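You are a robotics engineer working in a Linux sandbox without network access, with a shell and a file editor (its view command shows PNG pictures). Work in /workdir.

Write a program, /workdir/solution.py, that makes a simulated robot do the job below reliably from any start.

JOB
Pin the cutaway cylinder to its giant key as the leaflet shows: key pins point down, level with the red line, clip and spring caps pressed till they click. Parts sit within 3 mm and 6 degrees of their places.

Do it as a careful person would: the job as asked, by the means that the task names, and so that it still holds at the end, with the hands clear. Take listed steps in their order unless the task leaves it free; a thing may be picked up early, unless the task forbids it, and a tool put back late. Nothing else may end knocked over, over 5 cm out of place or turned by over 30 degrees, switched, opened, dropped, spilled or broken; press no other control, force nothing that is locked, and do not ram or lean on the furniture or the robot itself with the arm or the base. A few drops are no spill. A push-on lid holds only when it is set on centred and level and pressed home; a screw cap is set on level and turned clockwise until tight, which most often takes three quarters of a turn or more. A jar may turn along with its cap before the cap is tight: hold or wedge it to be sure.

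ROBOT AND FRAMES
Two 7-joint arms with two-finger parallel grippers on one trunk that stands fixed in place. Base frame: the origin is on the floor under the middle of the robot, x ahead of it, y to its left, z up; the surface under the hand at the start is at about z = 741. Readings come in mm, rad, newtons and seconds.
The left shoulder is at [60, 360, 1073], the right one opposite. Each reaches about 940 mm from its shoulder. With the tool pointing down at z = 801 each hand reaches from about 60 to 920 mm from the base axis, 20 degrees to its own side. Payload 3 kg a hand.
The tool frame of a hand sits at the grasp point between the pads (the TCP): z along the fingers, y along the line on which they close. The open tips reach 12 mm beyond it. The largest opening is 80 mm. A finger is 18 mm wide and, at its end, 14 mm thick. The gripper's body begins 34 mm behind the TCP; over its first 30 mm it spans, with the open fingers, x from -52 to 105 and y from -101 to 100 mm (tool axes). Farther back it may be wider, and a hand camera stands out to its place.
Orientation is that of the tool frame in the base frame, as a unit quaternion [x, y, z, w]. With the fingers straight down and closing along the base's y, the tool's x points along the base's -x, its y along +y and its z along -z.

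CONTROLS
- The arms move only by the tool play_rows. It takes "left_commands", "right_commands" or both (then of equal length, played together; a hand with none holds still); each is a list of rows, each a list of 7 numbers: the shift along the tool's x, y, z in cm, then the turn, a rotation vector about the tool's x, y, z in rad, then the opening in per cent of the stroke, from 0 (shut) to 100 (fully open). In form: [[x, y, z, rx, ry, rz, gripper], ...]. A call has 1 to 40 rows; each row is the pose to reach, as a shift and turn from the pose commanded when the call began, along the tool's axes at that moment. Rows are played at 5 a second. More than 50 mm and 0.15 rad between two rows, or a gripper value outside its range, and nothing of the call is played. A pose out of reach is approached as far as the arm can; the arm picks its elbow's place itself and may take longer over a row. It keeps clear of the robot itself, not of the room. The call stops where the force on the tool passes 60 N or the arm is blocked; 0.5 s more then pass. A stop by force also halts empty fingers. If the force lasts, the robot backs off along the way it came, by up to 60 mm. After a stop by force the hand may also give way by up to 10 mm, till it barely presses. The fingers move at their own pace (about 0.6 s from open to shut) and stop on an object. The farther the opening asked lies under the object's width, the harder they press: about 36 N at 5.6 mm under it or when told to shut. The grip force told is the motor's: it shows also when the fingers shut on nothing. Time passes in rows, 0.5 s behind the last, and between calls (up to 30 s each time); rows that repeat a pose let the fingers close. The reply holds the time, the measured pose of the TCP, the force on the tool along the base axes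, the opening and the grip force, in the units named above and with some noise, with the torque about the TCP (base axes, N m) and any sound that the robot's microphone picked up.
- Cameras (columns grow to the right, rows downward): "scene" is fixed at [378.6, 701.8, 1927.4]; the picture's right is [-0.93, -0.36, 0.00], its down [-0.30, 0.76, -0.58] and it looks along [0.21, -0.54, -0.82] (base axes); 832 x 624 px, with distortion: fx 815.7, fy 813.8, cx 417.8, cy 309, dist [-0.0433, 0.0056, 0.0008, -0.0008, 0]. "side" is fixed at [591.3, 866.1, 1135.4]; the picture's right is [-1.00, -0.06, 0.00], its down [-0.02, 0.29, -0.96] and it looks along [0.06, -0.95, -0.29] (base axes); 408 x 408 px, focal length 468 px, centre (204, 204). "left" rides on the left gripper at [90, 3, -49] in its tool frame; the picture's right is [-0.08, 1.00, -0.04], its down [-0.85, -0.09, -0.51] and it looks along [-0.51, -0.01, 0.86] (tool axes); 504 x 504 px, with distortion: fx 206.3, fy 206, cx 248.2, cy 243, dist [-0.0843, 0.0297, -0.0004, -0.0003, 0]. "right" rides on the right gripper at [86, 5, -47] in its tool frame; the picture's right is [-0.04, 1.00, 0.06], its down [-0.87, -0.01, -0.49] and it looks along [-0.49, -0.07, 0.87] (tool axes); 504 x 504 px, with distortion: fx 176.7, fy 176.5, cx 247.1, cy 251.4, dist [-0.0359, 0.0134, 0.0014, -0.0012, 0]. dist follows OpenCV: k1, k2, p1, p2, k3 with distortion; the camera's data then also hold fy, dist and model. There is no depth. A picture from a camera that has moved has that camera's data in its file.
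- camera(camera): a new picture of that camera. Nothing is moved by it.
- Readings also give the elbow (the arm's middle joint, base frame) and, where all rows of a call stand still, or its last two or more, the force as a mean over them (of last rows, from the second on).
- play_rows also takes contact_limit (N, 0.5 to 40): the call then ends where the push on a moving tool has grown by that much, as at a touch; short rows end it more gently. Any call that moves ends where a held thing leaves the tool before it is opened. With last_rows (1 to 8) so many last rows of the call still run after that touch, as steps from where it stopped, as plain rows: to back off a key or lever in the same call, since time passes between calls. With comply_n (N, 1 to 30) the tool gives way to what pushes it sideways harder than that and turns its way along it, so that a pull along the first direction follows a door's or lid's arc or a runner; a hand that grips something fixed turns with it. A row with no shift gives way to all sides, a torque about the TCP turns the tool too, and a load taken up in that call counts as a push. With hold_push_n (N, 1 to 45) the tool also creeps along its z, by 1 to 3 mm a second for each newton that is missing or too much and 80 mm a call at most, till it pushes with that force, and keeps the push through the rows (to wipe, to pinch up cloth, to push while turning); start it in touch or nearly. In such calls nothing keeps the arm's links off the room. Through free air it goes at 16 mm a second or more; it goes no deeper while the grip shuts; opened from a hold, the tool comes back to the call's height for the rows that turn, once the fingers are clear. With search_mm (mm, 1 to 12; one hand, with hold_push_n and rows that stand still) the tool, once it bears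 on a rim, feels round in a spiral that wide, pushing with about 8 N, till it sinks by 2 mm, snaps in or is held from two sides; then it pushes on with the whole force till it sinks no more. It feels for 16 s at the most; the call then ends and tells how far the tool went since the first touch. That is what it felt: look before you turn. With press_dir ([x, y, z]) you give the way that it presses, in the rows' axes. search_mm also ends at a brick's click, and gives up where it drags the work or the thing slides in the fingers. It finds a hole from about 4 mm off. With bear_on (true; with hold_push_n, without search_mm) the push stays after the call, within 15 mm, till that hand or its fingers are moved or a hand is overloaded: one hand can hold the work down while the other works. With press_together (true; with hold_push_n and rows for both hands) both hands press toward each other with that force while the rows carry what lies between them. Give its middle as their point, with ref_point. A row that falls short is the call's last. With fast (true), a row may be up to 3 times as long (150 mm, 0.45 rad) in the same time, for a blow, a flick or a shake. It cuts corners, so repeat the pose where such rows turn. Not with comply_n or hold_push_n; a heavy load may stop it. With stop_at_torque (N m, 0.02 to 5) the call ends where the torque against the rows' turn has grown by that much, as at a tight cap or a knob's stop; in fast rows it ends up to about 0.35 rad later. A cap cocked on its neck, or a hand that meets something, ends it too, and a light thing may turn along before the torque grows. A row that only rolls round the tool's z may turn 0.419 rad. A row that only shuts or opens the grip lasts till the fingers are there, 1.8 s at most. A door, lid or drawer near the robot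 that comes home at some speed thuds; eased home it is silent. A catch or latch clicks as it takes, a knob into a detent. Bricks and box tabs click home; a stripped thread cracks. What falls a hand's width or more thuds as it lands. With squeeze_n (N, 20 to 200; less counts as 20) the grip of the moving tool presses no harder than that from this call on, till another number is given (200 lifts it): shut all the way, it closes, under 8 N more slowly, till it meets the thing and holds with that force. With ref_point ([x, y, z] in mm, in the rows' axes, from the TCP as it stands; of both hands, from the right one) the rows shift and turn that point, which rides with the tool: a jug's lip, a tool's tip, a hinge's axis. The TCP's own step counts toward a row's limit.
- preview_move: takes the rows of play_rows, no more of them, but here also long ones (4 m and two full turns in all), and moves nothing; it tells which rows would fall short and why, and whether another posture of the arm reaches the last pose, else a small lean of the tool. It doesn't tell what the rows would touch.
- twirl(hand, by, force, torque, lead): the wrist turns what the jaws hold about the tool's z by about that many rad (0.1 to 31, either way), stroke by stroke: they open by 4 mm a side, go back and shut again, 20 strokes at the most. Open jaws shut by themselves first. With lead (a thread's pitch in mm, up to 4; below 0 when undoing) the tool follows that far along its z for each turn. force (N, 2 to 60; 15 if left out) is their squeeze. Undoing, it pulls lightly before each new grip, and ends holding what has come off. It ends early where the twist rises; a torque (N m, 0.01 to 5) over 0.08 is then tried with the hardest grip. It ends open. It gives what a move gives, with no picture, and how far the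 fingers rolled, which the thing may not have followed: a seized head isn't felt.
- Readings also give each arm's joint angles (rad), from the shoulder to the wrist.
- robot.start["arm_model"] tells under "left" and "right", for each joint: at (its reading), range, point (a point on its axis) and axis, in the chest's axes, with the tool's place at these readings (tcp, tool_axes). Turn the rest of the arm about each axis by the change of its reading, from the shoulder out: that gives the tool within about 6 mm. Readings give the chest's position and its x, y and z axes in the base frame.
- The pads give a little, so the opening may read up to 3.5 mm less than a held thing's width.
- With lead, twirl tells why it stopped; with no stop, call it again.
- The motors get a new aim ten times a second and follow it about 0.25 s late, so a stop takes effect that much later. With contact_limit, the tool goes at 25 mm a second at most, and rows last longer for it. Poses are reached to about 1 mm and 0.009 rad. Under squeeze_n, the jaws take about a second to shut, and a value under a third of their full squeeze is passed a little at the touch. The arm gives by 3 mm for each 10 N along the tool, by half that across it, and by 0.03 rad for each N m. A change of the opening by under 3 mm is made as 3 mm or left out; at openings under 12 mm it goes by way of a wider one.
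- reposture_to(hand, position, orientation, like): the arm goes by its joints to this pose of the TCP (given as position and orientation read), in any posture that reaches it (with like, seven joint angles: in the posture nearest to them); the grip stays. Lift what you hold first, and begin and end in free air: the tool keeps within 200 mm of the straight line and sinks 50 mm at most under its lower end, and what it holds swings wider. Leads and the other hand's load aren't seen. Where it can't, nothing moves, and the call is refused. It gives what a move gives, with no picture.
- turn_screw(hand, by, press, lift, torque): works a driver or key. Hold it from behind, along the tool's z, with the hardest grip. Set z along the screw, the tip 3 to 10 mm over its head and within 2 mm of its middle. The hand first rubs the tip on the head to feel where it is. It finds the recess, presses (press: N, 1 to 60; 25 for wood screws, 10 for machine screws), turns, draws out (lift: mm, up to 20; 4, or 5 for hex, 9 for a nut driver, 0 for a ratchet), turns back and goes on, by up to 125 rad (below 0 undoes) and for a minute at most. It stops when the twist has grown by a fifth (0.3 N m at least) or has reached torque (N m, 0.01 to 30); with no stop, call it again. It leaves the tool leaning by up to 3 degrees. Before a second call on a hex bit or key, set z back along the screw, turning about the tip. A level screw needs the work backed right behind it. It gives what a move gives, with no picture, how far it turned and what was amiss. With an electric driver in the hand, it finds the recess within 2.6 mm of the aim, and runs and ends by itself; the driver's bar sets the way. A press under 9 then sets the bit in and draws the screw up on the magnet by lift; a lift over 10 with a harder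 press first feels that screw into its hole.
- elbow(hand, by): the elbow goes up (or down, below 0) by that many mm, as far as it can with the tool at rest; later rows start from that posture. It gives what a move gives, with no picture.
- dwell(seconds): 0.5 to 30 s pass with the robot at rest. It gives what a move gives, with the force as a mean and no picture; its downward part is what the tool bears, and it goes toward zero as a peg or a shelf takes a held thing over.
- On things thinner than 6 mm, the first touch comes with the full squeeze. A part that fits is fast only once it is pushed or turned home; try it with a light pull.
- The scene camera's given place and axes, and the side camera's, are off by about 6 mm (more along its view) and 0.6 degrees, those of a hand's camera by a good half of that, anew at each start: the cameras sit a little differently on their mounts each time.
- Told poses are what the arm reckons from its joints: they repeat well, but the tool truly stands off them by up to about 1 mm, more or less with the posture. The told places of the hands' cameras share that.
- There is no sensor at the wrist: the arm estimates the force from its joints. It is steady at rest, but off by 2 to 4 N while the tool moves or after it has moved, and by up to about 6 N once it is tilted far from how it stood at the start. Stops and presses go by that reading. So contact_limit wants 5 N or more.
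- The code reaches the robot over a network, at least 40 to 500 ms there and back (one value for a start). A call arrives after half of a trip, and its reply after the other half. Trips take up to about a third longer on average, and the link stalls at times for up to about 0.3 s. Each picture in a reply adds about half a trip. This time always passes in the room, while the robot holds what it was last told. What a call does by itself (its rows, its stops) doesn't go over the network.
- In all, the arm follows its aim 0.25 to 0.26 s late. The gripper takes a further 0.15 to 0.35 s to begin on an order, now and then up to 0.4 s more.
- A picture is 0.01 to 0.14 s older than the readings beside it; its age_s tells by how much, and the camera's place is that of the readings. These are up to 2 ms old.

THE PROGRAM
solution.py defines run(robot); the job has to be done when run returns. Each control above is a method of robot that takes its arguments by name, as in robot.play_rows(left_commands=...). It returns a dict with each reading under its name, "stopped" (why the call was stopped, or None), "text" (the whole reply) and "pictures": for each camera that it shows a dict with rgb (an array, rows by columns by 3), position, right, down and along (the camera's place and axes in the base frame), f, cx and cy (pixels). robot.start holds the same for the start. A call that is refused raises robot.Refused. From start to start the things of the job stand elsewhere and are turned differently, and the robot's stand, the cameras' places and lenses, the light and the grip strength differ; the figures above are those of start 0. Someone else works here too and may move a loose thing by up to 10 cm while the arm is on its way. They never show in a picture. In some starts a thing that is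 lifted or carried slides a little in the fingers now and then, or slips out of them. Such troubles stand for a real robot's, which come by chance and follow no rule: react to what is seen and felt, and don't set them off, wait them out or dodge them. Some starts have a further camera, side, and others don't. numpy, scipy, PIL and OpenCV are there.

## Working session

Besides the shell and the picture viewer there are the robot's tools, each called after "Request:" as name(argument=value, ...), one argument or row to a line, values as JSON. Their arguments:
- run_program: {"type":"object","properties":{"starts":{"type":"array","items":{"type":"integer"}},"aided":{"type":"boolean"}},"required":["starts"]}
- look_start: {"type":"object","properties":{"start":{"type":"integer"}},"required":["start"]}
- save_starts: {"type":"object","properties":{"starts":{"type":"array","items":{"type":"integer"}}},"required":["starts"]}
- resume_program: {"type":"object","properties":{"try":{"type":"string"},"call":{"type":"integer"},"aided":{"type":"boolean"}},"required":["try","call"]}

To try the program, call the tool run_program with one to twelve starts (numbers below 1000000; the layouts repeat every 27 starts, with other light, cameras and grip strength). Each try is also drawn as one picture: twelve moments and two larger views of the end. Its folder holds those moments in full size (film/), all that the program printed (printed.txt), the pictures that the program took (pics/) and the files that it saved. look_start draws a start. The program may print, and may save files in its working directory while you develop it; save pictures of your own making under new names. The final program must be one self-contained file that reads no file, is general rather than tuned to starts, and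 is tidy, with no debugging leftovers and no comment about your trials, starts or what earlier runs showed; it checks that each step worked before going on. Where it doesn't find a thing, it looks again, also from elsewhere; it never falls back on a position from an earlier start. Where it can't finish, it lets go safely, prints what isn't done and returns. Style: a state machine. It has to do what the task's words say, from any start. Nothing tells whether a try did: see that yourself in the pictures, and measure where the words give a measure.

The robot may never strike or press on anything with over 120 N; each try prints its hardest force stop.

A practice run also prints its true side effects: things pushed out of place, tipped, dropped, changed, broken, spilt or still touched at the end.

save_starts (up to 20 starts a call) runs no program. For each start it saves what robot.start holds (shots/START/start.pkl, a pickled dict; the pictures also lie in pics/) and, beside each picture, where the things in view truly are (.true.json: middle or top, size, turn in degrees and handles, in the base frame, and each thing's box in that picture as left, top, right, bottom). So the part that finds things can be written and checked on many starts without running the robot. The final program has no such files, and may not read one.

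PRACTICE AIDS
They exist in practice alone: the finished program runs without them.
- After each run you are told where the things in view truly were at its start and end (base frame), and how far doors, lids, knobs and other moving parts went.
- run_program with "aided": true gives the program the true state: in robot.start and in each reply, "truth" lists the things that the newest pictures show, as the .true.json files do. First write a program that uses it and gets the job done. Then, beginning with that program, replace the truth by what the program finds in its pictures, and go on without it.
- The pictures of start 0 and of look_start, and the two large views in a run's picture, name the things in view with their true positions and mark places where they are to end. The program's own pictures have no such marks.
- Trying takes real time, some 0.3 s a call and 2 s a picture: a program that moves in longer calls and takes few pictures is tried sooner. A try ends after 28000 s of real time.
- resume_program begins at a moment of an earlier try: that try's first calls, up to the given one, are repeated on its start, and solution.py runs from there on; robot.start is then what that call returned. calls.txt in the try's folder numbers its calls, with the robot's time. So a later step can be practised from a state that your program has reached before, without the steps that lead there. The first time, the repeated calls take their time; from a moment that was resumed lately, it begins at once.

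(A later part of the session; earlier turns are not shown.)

View /workdir/v/m.png

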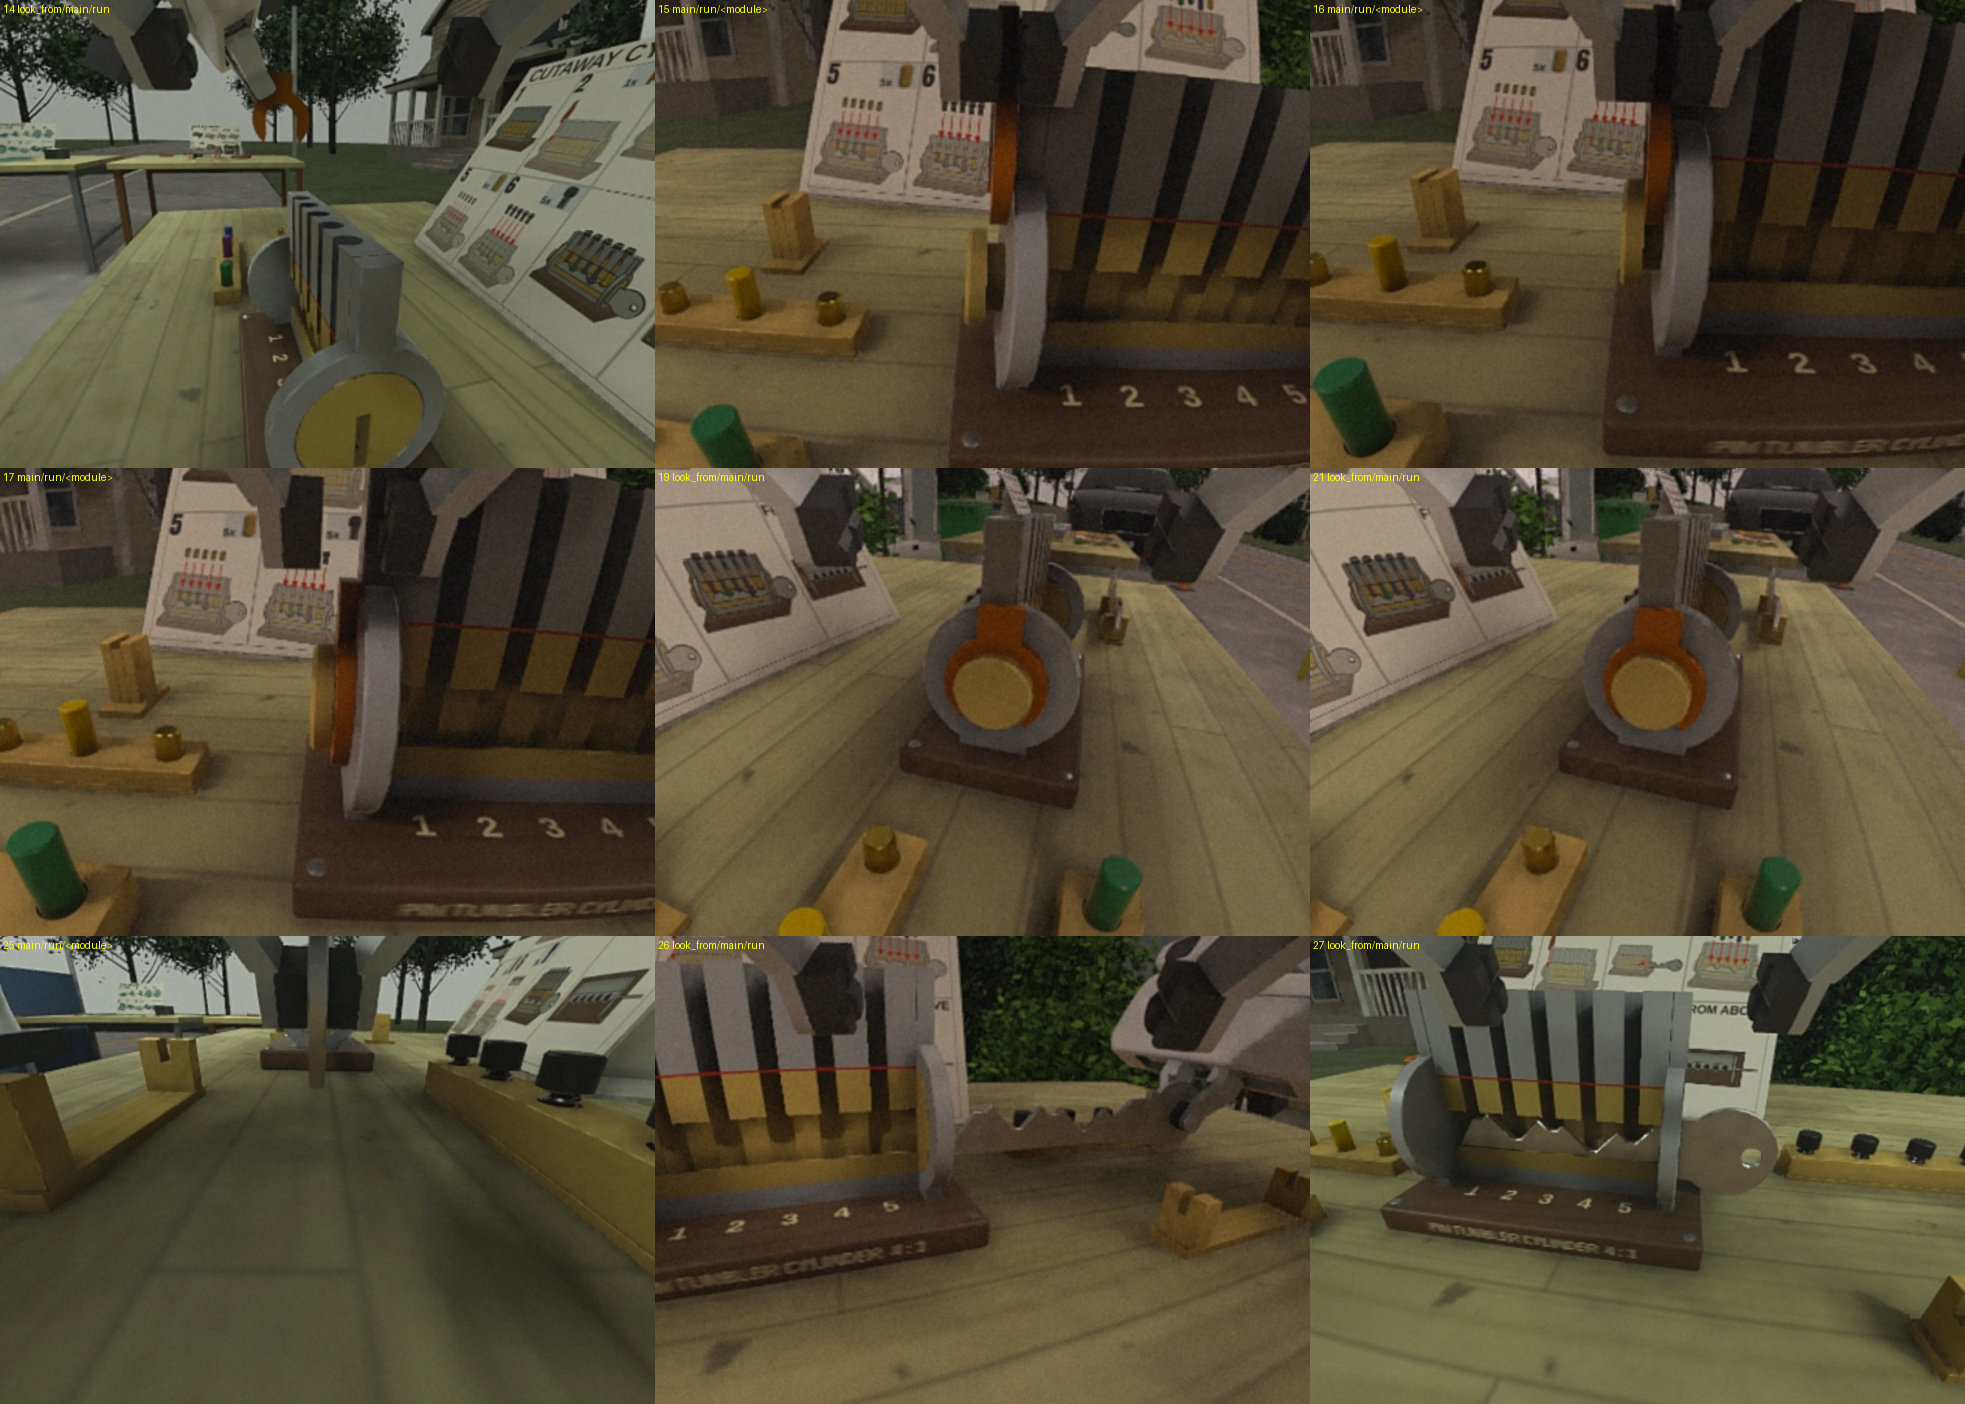

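```bash
cd /workdir && ls -la . src dev && cat src/00_head.py src/10_shapes.py
```

```text
.:
total 72
drwxr-xr-x 10 agent agent  4096 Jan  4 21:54 .
drwxr-xr-x 22 root  root   4096 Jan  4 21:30 ..
drwxr-xr-x  2 agent agent  4096 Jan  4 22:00 __pycache__
drwxr-xr-x  2 agent agent  4096 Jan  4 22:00 dev
drwxr-xr-x  2 agent agent  4096 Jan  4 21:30 pics
drwxr-xr-x 14 agent agent  4096 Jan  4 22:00 runs
drwxr-xr-x 32 agent agent  4096 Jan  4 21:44 shots
-rw-r--r--  1 agent agent 31576 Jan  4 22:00 solution.py
drwxr-xr-x  2 agent agent  4096 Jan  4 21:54 src
drwxr-xr-x  3 agent agent  4096 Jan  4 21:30 start0
drwxr-xr-x  2 agent agent  4096 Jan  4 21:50 v

dev:
total 48
drwxr-xr-x  2 agent agent 4096 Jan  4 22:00 .
drwxr-xr-x 10 agent agent 4096 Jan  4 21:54 ..
-rw-r--r--  1 agent agent 3359 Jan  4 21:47 base.py
-rw-r--r--  1 agent agent  881 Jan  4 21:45 e1.py
-rw-r--r--  1 agent agent 1264 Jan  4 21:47 e2.py
-rw-r--r--  1 agent agent 1426 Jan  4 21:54 e3.py
-rw-r--r--  1 agent agent 3672 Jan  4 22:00 e4.py
-rw-r--r--  1 agent agent 3775 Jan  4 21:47 geo.py
-rw-r--r--  1 agent agent 1655 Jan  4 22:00 hook.py
-rw-r--r--  1 agent agent 2002 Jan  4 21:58 lib.py
-rw-r--r--  1 agent agent   97 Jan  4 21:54 mk.sh
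-rw-r--r--  1 agent agent 1058 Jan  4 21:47 mont.py

src:
total 44
drwxr-xr-x  2 agent agent 4096 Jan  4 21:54 .
drwxr-xr-x 10 agent agent 4096 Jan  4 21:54 ..
-rw-r--r--  1 agent agent 1075 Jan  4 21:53 00_head.py
-rw-r--r--  1 agent agent 9046 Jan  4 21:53 10_shapes.py
-rw-r--r--  1 agent agent 9566 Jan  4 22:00 20_vision.py
-rw-r--r--  1 agent agent 3926 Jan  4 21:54 30_arm.py
-rw-r--r--  1 agent agent 2636 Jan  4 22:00 40_job.py
"""Pins the cutaway cylinder to its giant key: clip, key, key pins, driver pins, spring caps.

Things are located by fitting their edges in the pictures of the two hand cameras.
Lengths are in mm. The cylinder's frame lies on the table under its middle bore, with x away
from the robot, y from the keyway to the clip, and z up.
"""
import itertools

import cv2
import numpy as np
from scipy.optimize import linear_sum_assignment
from scipy.spatial.transform import Rotation

X, Y, Z = np.eye(3)


def turn(axis, degrees):
    return Rotation.from_rotvec(np.radians(degrees) * np.asarray(axis, float)).as_matrix()


def rotvec(matrix):
    return Rotation.from_matrix(matrix).as_rotvec()


def from_rotvec(vector):
    return Rotation.from_rotvec(vector).as_matrix()


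def unit(v):
    return v / np.maximum(np.linalg.norm(v, axis=-1, keepdims=True), 1e-9)


def grid(xs, ys, zs):
    return np.stack(np.meshgrid(xs, ys, zs, indexing="ij"), -1).reshape(-1, 3).astype(float)


def span(half, step):
    n = int(round(half / step))
    return np.arange(-n, n + 1) * float(step)


# ---------------------------------------------------------------- shapes
# The kit's measures for a bore pitch of 25; the true size is fitted as one common scale.

BORES = (50.0, 25.0, 0.0, -25.0, -50.0)
BORE_R, CUT_X, BACK_X = 6.85, -5.25, 11.1
TOP, SHEAR, AXIS, END = 131.4, 86.0, 57.7, 77.8
KEYWAY_Z, GROOVE_Y = 50.1, 81.3
KEY_TIP, KEY_CUT_0, BOW_Y, BOW_R, BLADE = 144.0, 78.3, -28.7, 26.9, 14.55
CLIP_R, CLIP_TOP, CLIP_TAB = 26.1, 38.6, 11.1
PIN_R, CAP_R, CAP_HEAD = 6.35, 9.05, 11.5
LENGTH = {"red": 26.3, "blue": 30.1, "yellow": 33.9, "green": 37.8, "purple": 41.6,
          "driver": 22.8, "cap": 33.7}
KEY_PINS = ("red", "blue", "yellow", "green", "purple")
RACK_PITCH, RACK_FLOOR = 43.75, 4.2


class Shape:
    """Edge points with their directions, round shafts, and the solids that hide edges."""

    def __init__(self, spacing=3.0):
        self.spacing = spacing
        self.points, self.ways = np.zeros((0, 3)), np.zeros((0, 3))
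        self.shafts, self.solids = [], []

    def add(self, points, ways):
        self.points = np.vstack([self.points, points])
        self.ways = np.vstack([self.ways, ways])

    def line(self, *corners):
        for a, b in itertools.pairwise(np.array(corners, float)):
            n = int(np.linalg.norm(b - a) / self.spacing)
            if n:
                self.add(a + np.outer((np.arange(n) + 1) / (n + 1), b - a), np.tile(unit(b - a), (n, 1)))

    def arc(self, centre, u, v, radius, first=0, last=360):
        n = max(2, int(np.radians(last - first) * radius / self.spacing))
        a = np.radians(first + (last - first) * (np.arange(n) + 0.5) / n)[:, None]
        self.add(centre + radius * (np.cos(a) * u + np.sin(a) * v), np.cos(a) * v - np.sin(a) * u)

    def box(self, a, b, round_about=None):
        """A solid box, or the cylinder in it about the axis with the given number."""
        a, b = np.array(a, float), np.array(b, float)
        self.solids.append(((a + b) / 2, abs(b - a) / 2, round_about))

    def edges(self, eye):
        points, ways = [self.points], [self.ways]
        for radius, low, high in self.shafts:
            heights = np.arange(low + 1, high - 0.5, self.spacing)
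            off = np.arccos(min(1.0, radius / np.hypot(eye[0], eye[1])))
            for a in np.arctan2(eye[1], eye[0]) + np.array([off, -off]):
                points.append(radius * np.array([np.cos(a), np.sin(a), 0]) + np.outer(heights, Z))
                ways.append(np.tile(Z, (len(heights), 1)))
        return np.vstack(points), np.vstack(ways)

    def hides(self, eye, points, margin):
        hidden = np.zeros(len(points), bool)
        ray = points - eye + 1e-9
        for centre, half, axis in self.solids:
            half, start = half + margin, eye - centre
            t = np.stack([(-half - start) / ray, (half - start) / ray])
            enter, leave = t.min(0).max(1), t.max(0).min(1)
            if axis is not None:
                across = [i for i in range(3) if i != axis]
                s, r = start[across], ray[:, across]
                a, b = (r * r).sum(1), r @ s
                root = np.sqrt(np.maximum(b * b - a * (s @ s - half[across[0]] ** 2), 0))
                enter, leave = np.maximum(enter, (-b - root) / a), np.minimum(leave, (-b + root) / a)
            hidden |= (enter < leave) & (enter < 1) & (enter > 0)
        return hidden


def housing_shape():
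    s = Shape()
    slot, ring, wall = 4.45, 39.3, 69.2
    s.line((CUT_X, END, TOP), (BACK_X, END, TOP), (BACK_X, -END, TOP), (CUT_X, -END, TOP))
    for y in BORES:
        s.arc((0, y, TOP), X, Y, BORE_R, -125, 125)
        for side in (-slot, slot):
            s.line((CUT_X, y + side, 65), (CUT_X, y + side, TOP - 3))
    for y in BORES[1:]:
        for z in (TOP, 64.5):
            s.line((CUT_X, y + slot, z), (CUT_X, y + 25 - slot, z))
    s.line((CUT_X, -60, 28.2), (CUT_X, 60, 28.2))
    for side in (-1, 1):
        for x in (CUT_X, BACK_X):
            s.line((x, side * END, 98), (x, side * END, TOP))
        s.arc((0, side * END, AXIS), X, Z, ring, 100, 238)
        s.arc((0, side * END, AXIS), X, Z, ring, -58, 72)
        s.arc((0, side * wall, AXIS), X, Z, ring, 100, 238)
        s.box((-ring, side * wall, AXIS - ring), (ring, side * END, AXIS + ring), 1)
        s.line((side * 3.1, -END, KEYWAY_Z - 15.4), (side * 3.1, -END, KEYWAY_Z + 15.4))
        s.line((-3.1, -END, KEYWAY_Z + side * 15.4), (3.1, -END, KEYWAY_Z + side * 15.4))
    s.arc((0, -END, AXIS), X, Z, 28.5)
    for y in (84.8, 89.8):
        s.arc((0, y, AXIS), X, Z, 19.1)
    s.box((-19.1, 84.8, AXIS - 19.1), (19.1, 89.8, AXIS + 19.1), 1)
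    s.box((CUT_X, -END, 18), (BACK_X, END, TOP))
    s.box((0, -END, AXIS - 27), (28, END, AXIS + 27))
    s.box((-52, -95, 0), (52, 95, 18))
    return s


def cut_height(kind):
    return SHEAR - LENGTH[kind] - KEYWAY_Z + 0.3


def key_shape(order=None):
    """Origin in the middle of the shoulder, y to the tip; order names the pin of each cut."""
    s = Shape()
    half, shoulder = 2.5, 19.2
    for x in (-half, half):
        s.line((x, KEY_TIP - 9, 6.0), (x, KEY_TIP, -5.7), (x, KEY_TIP, -12.2))
        s.line((x, KEY_TIP - 3, -BLADE), (x, 0, -BLADE))
        s.line((x, 0, BLADE), (x, 6, BLADE))
        for side in (-1, 1):
            s.line((x, 0, side * BLADE), (x, 0, side * shoulder), (x, -9.5, side * shoulder))
        s.arc((x, BOW_Y, 0), Y, Z, BOW_R, 47, 313)
        s.arc((x, -42.1, 0), Y, Z, 6.0)
    s.box((-half, BOW_Y - BOW_R, -BOW_R), (half, BOW_Y + BOW_R, BOW_R), 0)
    s.box((-half, -10, -shoulder), (half, 0, shoulder))
    s.box((-half, 0, -BLADE), (half, KEY_TIP, -5.5))
    if order:
        y = np.arange(7.5, KEY_CUT_0 + BORES[0] + 3, 2.0)

        def profile(at):
            cuts = [cut_height(k) + np.maximum(abs(at - KEY_CUT_0 - b) - 3.5, 0) for k, b in zip(order, BORES)]
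            return np.minimum(np.min(cuts, 0), BLADE)

        before, z, after = profile(y - 0.7), profile(y), profile(y + 0.7)
        straight = abs(before + after - 2 * z) < 0.05
        for x in (-half, half):
            s.add(np.c_[0 * y + x, y, z][straight], unit(np.c_[0 * y, 0 * y + 1.4, after - before])[straight])
    return s


def cradle_shape():
    """The two posts of the key's cradle, in the key's frame."""
    s = Shape()
    for y in (9, 117):
        s.box((-17, y - 6, -36), (17, y + 6, -2.5))
    return s


def clip_shape():
    """Origin in the middle of the ring, which stands across y with its tab up."""
    s = Shape(2.0)
    half = 2.6
    for y in (-half, half):
        s.line((-CLIP_TAB, y, 24), (-CLIP_TAB, y, CLIP_TOP), (CLIP_TAB, y, CLIP_TOP), (CLIP_TAB, y, 24))
        s.arc((0, y, 0), X, Z, CLIP_R, -40, 62)
        s.arc((0, y, 0), X, Z, CLIP_R, 118, 220)
    s.box((-CLIP_R, -half, -CLIP_R), (CLIP_R, half, CLIP_R), 1)
    s.box((-CLIP_TAB, -half, 0), (CLIP_TAB, half, CLIP_TOP))
    return s


def holder_shape():
    """The two cheeks of the clip's holder, in the clip's frame."""
    s = Shape()
    for side in (-1, 1):
        s.box((-14, side * 4, -31), (14, side * 11, 16))
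    return s


def pin_shape(kind):
    """A pin or spring cap, with its origin in the middle of its top."""
    s = Shape(1.5)
    radius, shown = (CAP_R, CAP_HEAD) if kind == "cap" else (PIN_R, LENGTH[kind] - (1 if kind == "driver" else 6))
    s.arc((0, 0, -0.3), X, Y, radius - (0.7 if kind == "driver" else 0.3))
    s.shafts.append((radius, -shown, -1))
    s.box((-radius + 1, -radius + 1, -shown), (radius - 1, radius - 1, -0.3), 2)
    return s


def rack_shape():
    """Origin in the middle of the rack's top."""
    s = Shape(5.0)
    x, y = 13.6, 101.4
    s.line((-x, -y, 0), (-x, y, 0), (x, y, 0), (x, -y, 0), (-x, -y, 0))
    s.box((-x, -y, -18), (x, y, 0))
    return s


def hand_shape(opening):
    """The gripper in its tool frame; the edges are those of the pads."""
    s = Shape(1.5)
    for side in (-1, 1):
        pad, back, outer = (side * (opening / 2 + d) for d in (1.5, 9.0, 14.3))
        s.line((8.8, pad, 9.4), (8.8, back, 9.4), (8.8, back, -6), (-8.8, back, -6), (-8.8, pad, -6))
        s.box((-9, side * opening / 2, -6), (9, outer, 9.5))
        s.box((-10, back, -15), (10, outer + side * 7, -6))
        s.box((-10.5, back + side * 3, -36), (10.5, outer + side * 12.5, -15))
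    s.box((-32, -101, -100), (32, 101, -36))
    return s


class Body:
    """A shape with a pose: in the base frame, or in the tool frame of the hand that holds it."""

    def __init__(self, shape, p, R=None, scale=1.0, hand=None):
        self.shape, self.scale, self.hand = shape, scale, hand
        self.p, self.R = np.array(p, float), np.eye(3) if R is None else R.copy()
        self.support = 0.0

    def at(self, x=0.0, y=0.0, z=0.0):
        return self.p + self.R @ np.array([x, y, z]) * self.scale

    def pose(self, view):
        if self.hand is None:
            return self.p, self.R
        p, R, _ = view.tools[self.hand]
        return p + R @ self.p, R @ self.R

    @property
    def yaw(self):
        return np.degrees(np.arctan2(-self.R[0, 1], self.R[1, 1]))
```

```bash
cd /workdir && cat src/20_vision.py src/30_arm.py
```

```text
# ---------------------------------------------------------------- vision

def sample(image, uv):
    flat = np.asarray(uv, np.float32).reshape(len(uv), -1, 2)
    return cv2.remap(image, flat, None, cv2.INTER_CUBIC).reshape(uv.shape[:-1] + image.shape[2:])


class View:
    """An undistorted picture with its camera. mount corrects the camera's told place and axes."""

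    BORDER = 40

    def __init__(self, picture, mount, tools):
        self.mount, self.tools = mount, tools
        self.told_eye = np.array(picture["position"], float)
        u, _, vt = np.linalg.svd(np.array([picture[k] for k in ("right", "down", "along")], float).T)
        self.told_axes = u @ vt
        self.play, self.slack = np.zeros(6), 0.15
        lens = np.array([[picture["f"], 0, picture["cx"]],
                         [0, picture.get("fy", picture["f"]), picture["cy"]], [0, 0, 1.0]])
        self.K = lens + self.BORDER * np.outer(X + Y, Z)
        rgb = np.asarray(picture["rgb"], np.float32)
        rows, columns = rgb.shape[:2]
        mx, my = cv2.initUndistortRectifyMap(
            lens, np.array(picture.get("dist", np.zeros(5)), float), None, self.K,
            (columns + 2 * self.BORDER, rows + 2 * self.BORDER), cv2.CV_32FC1)
        self.rgb = cv2.remap(rgb * (100 / max(rgb.mean(), 1)), mx, my, cv2.INTER_CUBIC,
                             borderMode=cv2.BORDER_REPLICATE)
        self.valid = (mx > 4) & (my > 4) & (mx < columns - 5) & (my < rows - 5)
        self.valid[[0, -1]] = self.valid[:, [0, -1]] = False
        self.smooth = cv2.GaussianBlur(self.rgb, (0, 0), 0.7)
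        self.hands = [Body(hand_shape(opening), p, R) for p, R, opening in tools.values()]
        self.fields = {}

    @property
    def eye(self):
        return self.told_eye + self.told_axes @ (self.mount + self.play)[:3]

    @property
    def axes(self):
        return self.told_axes @ from_rotvec((self.mount + self.play)[3:])

    def project(self, points):
        q = (points - self.eye) @ self.axes @ self.K.T
        return q[..., :2] / np.maximum(q[..., 2:], 1.0)

    def ray(self, uv):
        return unit(np.c_[uv, np.ones(len(uv))] @ np.linalg.inv(self.K).T @ self.axes.T)

    def pixel(self, u, v):
        rows, columns = self.valid.shape
        return np.clip(v + 0.5, 0, rows - 1).astype(np.int32), np.clip(u + 0.5, 0, columns - 1).astype(np.int32)

    def sees(self, points, bodies=(), own=None):
        seen = self.valid[self.pixel(*self.project(points).T)]
        for body in [*bodies, *self.hands]:
            p, R = body.pose(self)
            seen &= ~body.shape.hides((self.eye - p) @ R / body.scale, (points - p) @ R / body.scale,
                                      -0.15 if body is own else 1.2)
        return seen

    def edges(self, body):
        p, R = body.pose(self)
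        points, ways = body.shape.edges((self.eye - p) @ R / body.scale)
        return p + body.scale * points @ R.T, ways @ R.T

    def colours(self, points):
        return sample(self.smooth, self.project(points))

    def field(self, blur):
        """Edge directions as complex numbers of the doubled angle, of length 1 on a clear edge."""
        if blur not in self.fields:
            image = cv2.GaussianBlur(self.rgb, (0, 0), blur)
            g = (cv2.Sobel(image, -1, 1, 0) + 1j * cv2.Sobel(image, -1, 0, 1)) / 8
            self.fields[blur] = (g * g).sum(2) / ((abs(g) ** 2).sum(2) + (5 / blur) ** 2) * self.valid
        return self.fields[blur]

    def match(self, points, ways, shifts, blur):
        """For each shift of the edge points, the sum of their agreement with the picture."""
        to_picture = (self.axes @ self.K.T).astype(np.float32)
        base, d = (points - self.eye).astype(np.float32) @ to_picture, ways.astype(np.float32) @ to_picture
        scores = []
        for i in range(0, len(shifts), 2000):
            q = base + (shifts[i:i + 2000].astype(np.float32) @ to_picture)[:, None]
            depth = np.maximum(q[..., 2], 1)
            u, v = q[..., 0] / depth, q[..., 1] / depth
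            a, b = d[:, 0] - u * d[:, 2], d[:, 1] - v * d[:, 2]
            f = self.field(blur)[self.pixel(u, v)]
            scores.append(((f.real * (b * b - a * a) - 2 * f.imag * a * b) / (a * a + b * b + 1e-6)).sum(1))
        return np.concatenate(scores)

    def nearest_edges(self, uv, normal, reach):
        """How far along each normal the likeliest edge lies, and how clear it is (0 to 1)."""
        steps = span(reach + 1.5, 0.5)
        along = np.c_[-normal[:, 1], normal[:, 0]]
        where = (uv[:, None, None] + steps[:, None, None] * normal[:, None, None]
                 + span(1.2, 1.2)[:, None] * along[:, None, None])
        profile = sample(self.smooth, where).mean(2)
        change = profile[:, 2:] - profile[:, :-2]
        slope = np.linalg.norm(change - 0.4 * change.mean(2, keepdims=True), axis=2)
        a, b, c = slope[:, :-2], slope[:, 1:-1], slope[:, 2:]
        clear = b * b / (b * b + 16) * ((b >= a) & (b > c))
        k = (clear * b ** 0.3 * np.exp(-(steps[2:-2] / reach) ** 2)).argmax(1)
        i = np.arange(len(uv)), k
        return steps[2:-2][k] + 0.25 * (c[i] - a[i]) / np.maximum(2 * b[i] - a[i] - c[i], 1e-3), clear[i]


def search(views, body, shifts, turns=(np.eye(3),), others=(), blur=1.2, most=200):
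    """Moves the body to the best of the shifts and turns (in its own axes); gives the match, at most 1."""
    p0, R0 = body.p, body.R
    best = (-1.0, p0, R0)
    for T in turns:
        body.R = R0 @ T
        total, count = np.zeros(len(shifts)), 0
        for view in views:
            p, R = body.pose(view)
            points, ways = view.edges(body)
            if abs(shifts).max() > 40:
                seen = ~body.shape.hides((view.eye - p) @ R / body.scale, (points - p) @ R / body.scale, -0.15)
            else:
                seen = view.sees(points, [body, *others], body)
            keep = np.flatnonzero(seen)[::seen.sum() // most + 1]
            total += view.match(points[keep], ways[keep], shifts @ (R @ T.T).T, blur)
            count += len(keep)
        k = total.argmax()
        if total[k] / max(count, 10) > best[0]:
            best = (total[k] / max(count, 10), p0 + R0 @ shifts[k], body.R)
    score, body.p, body.R = best
    return score


def fit(views, loose, others=(), reaches=(4, 3, 2, 1.5, 1.5), calibrate=False, only=None):
    """Fits bodies to the edges in the views and notes in each the share of its edges found.

    loose maps each body to how far it may be off: three shifts and three turns (degrees) in its
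    own axes, then its scale if that is open too. only may name the bodies to use in a view.
    With calibrate, the cameras' mounts are fitted as well.
    """
    sigma, slots = [], {}

    def allow(thing, values):
        if id(thing) not in slots:
            slots[id(thing)] = slice(len(sigma), len(sigma) + len(values))
            sigma.extend([*values[:3], *np.radians(values[3:6]), *values[6:]])

    for body, values in loose.items():
        allow(body, (*values, 0)[:7])
    for view in views:
        allow(view, [view.slack] * 3 + [view.slack / 5] * 3)
        allow(view.mount, [4.0 * calibrate] * 3 + [0.5 * calibrate] * 3)
        view.play[:] = 0
    sigma = np.array(sigma)
    moved = np.zeros(len(sigma))
    for reach in reaches:
        rows, gaps, weights = [], [], []
        found = {body: [] for body in loose}
        for view in views:
            for body in (only or {}).get(view, loose):
                points, ways = view.edges(body)
                seen = view.sees(points, [*(only or {}).get(view, loose), *others], body)
                if seen.sum() < 3:
                    continue
                points, ways = points[seen], ways[seen]
                uv = view.project(points)
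                along = unit(view.project(points + 0.1 * ways) - uv)
                normal = np.c_[along[:, 1], -along[:, 0]]
                gap, clear = view.nearest_edges(uv, normal, reach)
                g = np.stack([((view.project(points + 0.01 * e) - uv) * normal).sum(1) * 100 for e in (X, Y, Z)], 1)
                p, R = body.pose(view)
                J = np.zeros((len(points), len(sigma)))
                J[:, slots[id(body)]] = np.c_[g @ R, np.cross(points - p, g) @ R, ((points - p) * g).sum(1)]
                camera = -np.c_[g @ view.axes, np.cross(points - view.eye, g) @ view.axes]
                J[:, slots[id(view)]] = J[:, slots[id(view.mount)]] = camera
                rows.append(J * sigma)
                gaps.append(gap)
                weights.append(clear)
                found[body].extend((abs(gap) < 0.9) & (clear > 0.35))
        for body, hits in found.items():
            body.support = sum(hits) / max(len(hits), 12)
        if not rows:
            return
        J, gap, clear = np.vstack(rows), np.concatenate(gaps), np.concatenate(weights)
        step = np.zeros(len(sigma))
        for width in (reach, reach / 2, reach / 3, reach / 3):
            w = 2 * clear / (1 + ((gap - J @ step) / width) ** 2) ** 1.5
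            step = np.linalg.solve((J.T * w) @ J + np.eye(len(sigma)), J.T @ (w * gap) - moved)
        moved += step
        step = step * sigma
        for body in loose:
            d = step[slots[id(body)]]
            body.p, body.R, body.scale = body.p + body.R @ d[:3], body.R @ from_rotvec(d[3:6]), body.scale * (1 + d[6])
        for view in views:
            view.play += step[slots[id(view)]]
        for mount in {id(view.mount): view.mount for view in views}.values():
            mount += step[slots[id(mount)]]


# ---------------------------------------------------------------- arms

FINGER_TIP, FINGER_HALF = 12.0, 9.0
HAND_LENGTH, WRIST_OFFSET, EASY_REACH = 207.0, 88.0, 706.0


class Trouble(Exception):
    """A step that can't be carried through."""


def attitude(yaw, lean):
    """Tool axes with the fingers down, leant forward by lean, then turned about the vertical."""
    return turn(Z, yaw) @ turn(Y, -lean) @ np.diag([-1.0, 1.0, -1.0])


class Arm:
    def __init__(self, robot, side, readings):
        self.robot, self.side, self.readings = robot, side, readings
        self.sign = 1 if side == "left" else -1
        self.shoulder = np.add(robot.start["chest position"], robot.start["arm_model"][side]["point"][0])
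        self.aim, self.aim_R = self.p, self.R
        self.trim = np.zeros(3)
        self.opening = min(self.width, 80.0)
        self.mount = np.zeros(6)

    def reading(self, name):
        return np.array(self.readings[f"{self.side}_{name}"], float)

    @property
    def p(self):
        return self.reading("position")

    @property
    def R(self):
        return Rotation.from_quat(self.reading("orientation")).as_matrix()

    @property
    def force(self):
        return self.reading("ft_force")

    @property
    def width(self):
        return float(self.reading("grip_width"))

    def stretch(self, p, R):
        """Distance from the shoulder to the wrist at this pose."""
        flange = (p - self.shoulder) @ R - HAND_LENGTH * Z
        return np.hypot(np.hypot(flange[0], flange[1]) - WRIST_OFFSET, flange[2])

    def within_reach(self, p, R):
        """The place drawn level towards the shoulder, as far as needed to reach it."""
        inward = unit((self.shoulder - p) * [1, 1, 0])
        return next((q for q in p + np.outer(np.arange(0, 400, 4), inward) if self.stretch(q, R) < EASY_REACH), p)

    def play(self, poses, **options):
        """Plays poses as rows; gives the last reply."""
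        for first in range(0, len(poses), 40):
            part = poses[first:first + 40]
            rows = [np.r_[(p - self.aim) @ self.aim_R / 10, rotvec(self.aim_R.T @ R), self.opening / 0.8].tolist()
                    for p, R in part]
            reply = self.robot.play_rows(**{f"{self.side}_commands": rows}, **options)
            self.readings.update(reply)
            self.aim, self.aim_R = part[-1]
            astray = np.linalg.norm(self.aim - self.p) > 3 + 0.4 * np.linalg.norm(self.force)
            astray |= np.linalg.norm(rotvec(self.aim_R.T @ self.R)) > 0.03 + 0.003 * np.linalg.norm(self.force)
            if reply["stopped"] or astray or "hold_push_n" in options:
                self.aim, self.aim_R, self.trim = self.p, self.R, np.zeros(3)
                break
        return reply

    def move(self, *way, step=35.0, rest=1, **options):
        """Moves through places or (place, axes) pairs, by at most step mm a row."""
        poses, p0, R0 = [], self.aim, self.aim_R
        for goal in way:
            p, R = goal if isinstance(goal, tuple) else (goal, R0)
            if np.linalg.norm(p - p0) > 60:
                self.trim = np.zeros(3)
            p, swing = p + self.trim, rotvec(R0.T @ R)
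            n = int(max(np.linalg.norm(p - p0) / step, np.linalg.norm(swing) / 0.12)) + 1
            poses += [(p0 + (p - p0) * i / n, R0 @ from_rotvec(swing * i / n)) for i in range(1, n + 1)]
            p0, R0 = p, R
        return self.play(poses + poses[-1:] * rest, **options)

    def settle(self, p, R, tolerance=0.2):
        """Trims the aim until the measured place is the wanted one."""
        for _ in range(4):
            error = p - self.p
            if abs(error).max() < tolerance:
                break
            self.trim = self.aim + error - p
            self.move((p, R))

    def set_opening(self, opening, **options):
        self.opening = opening
        return self.play([(self.aim, self.aim_R)] * 3, **options)
```

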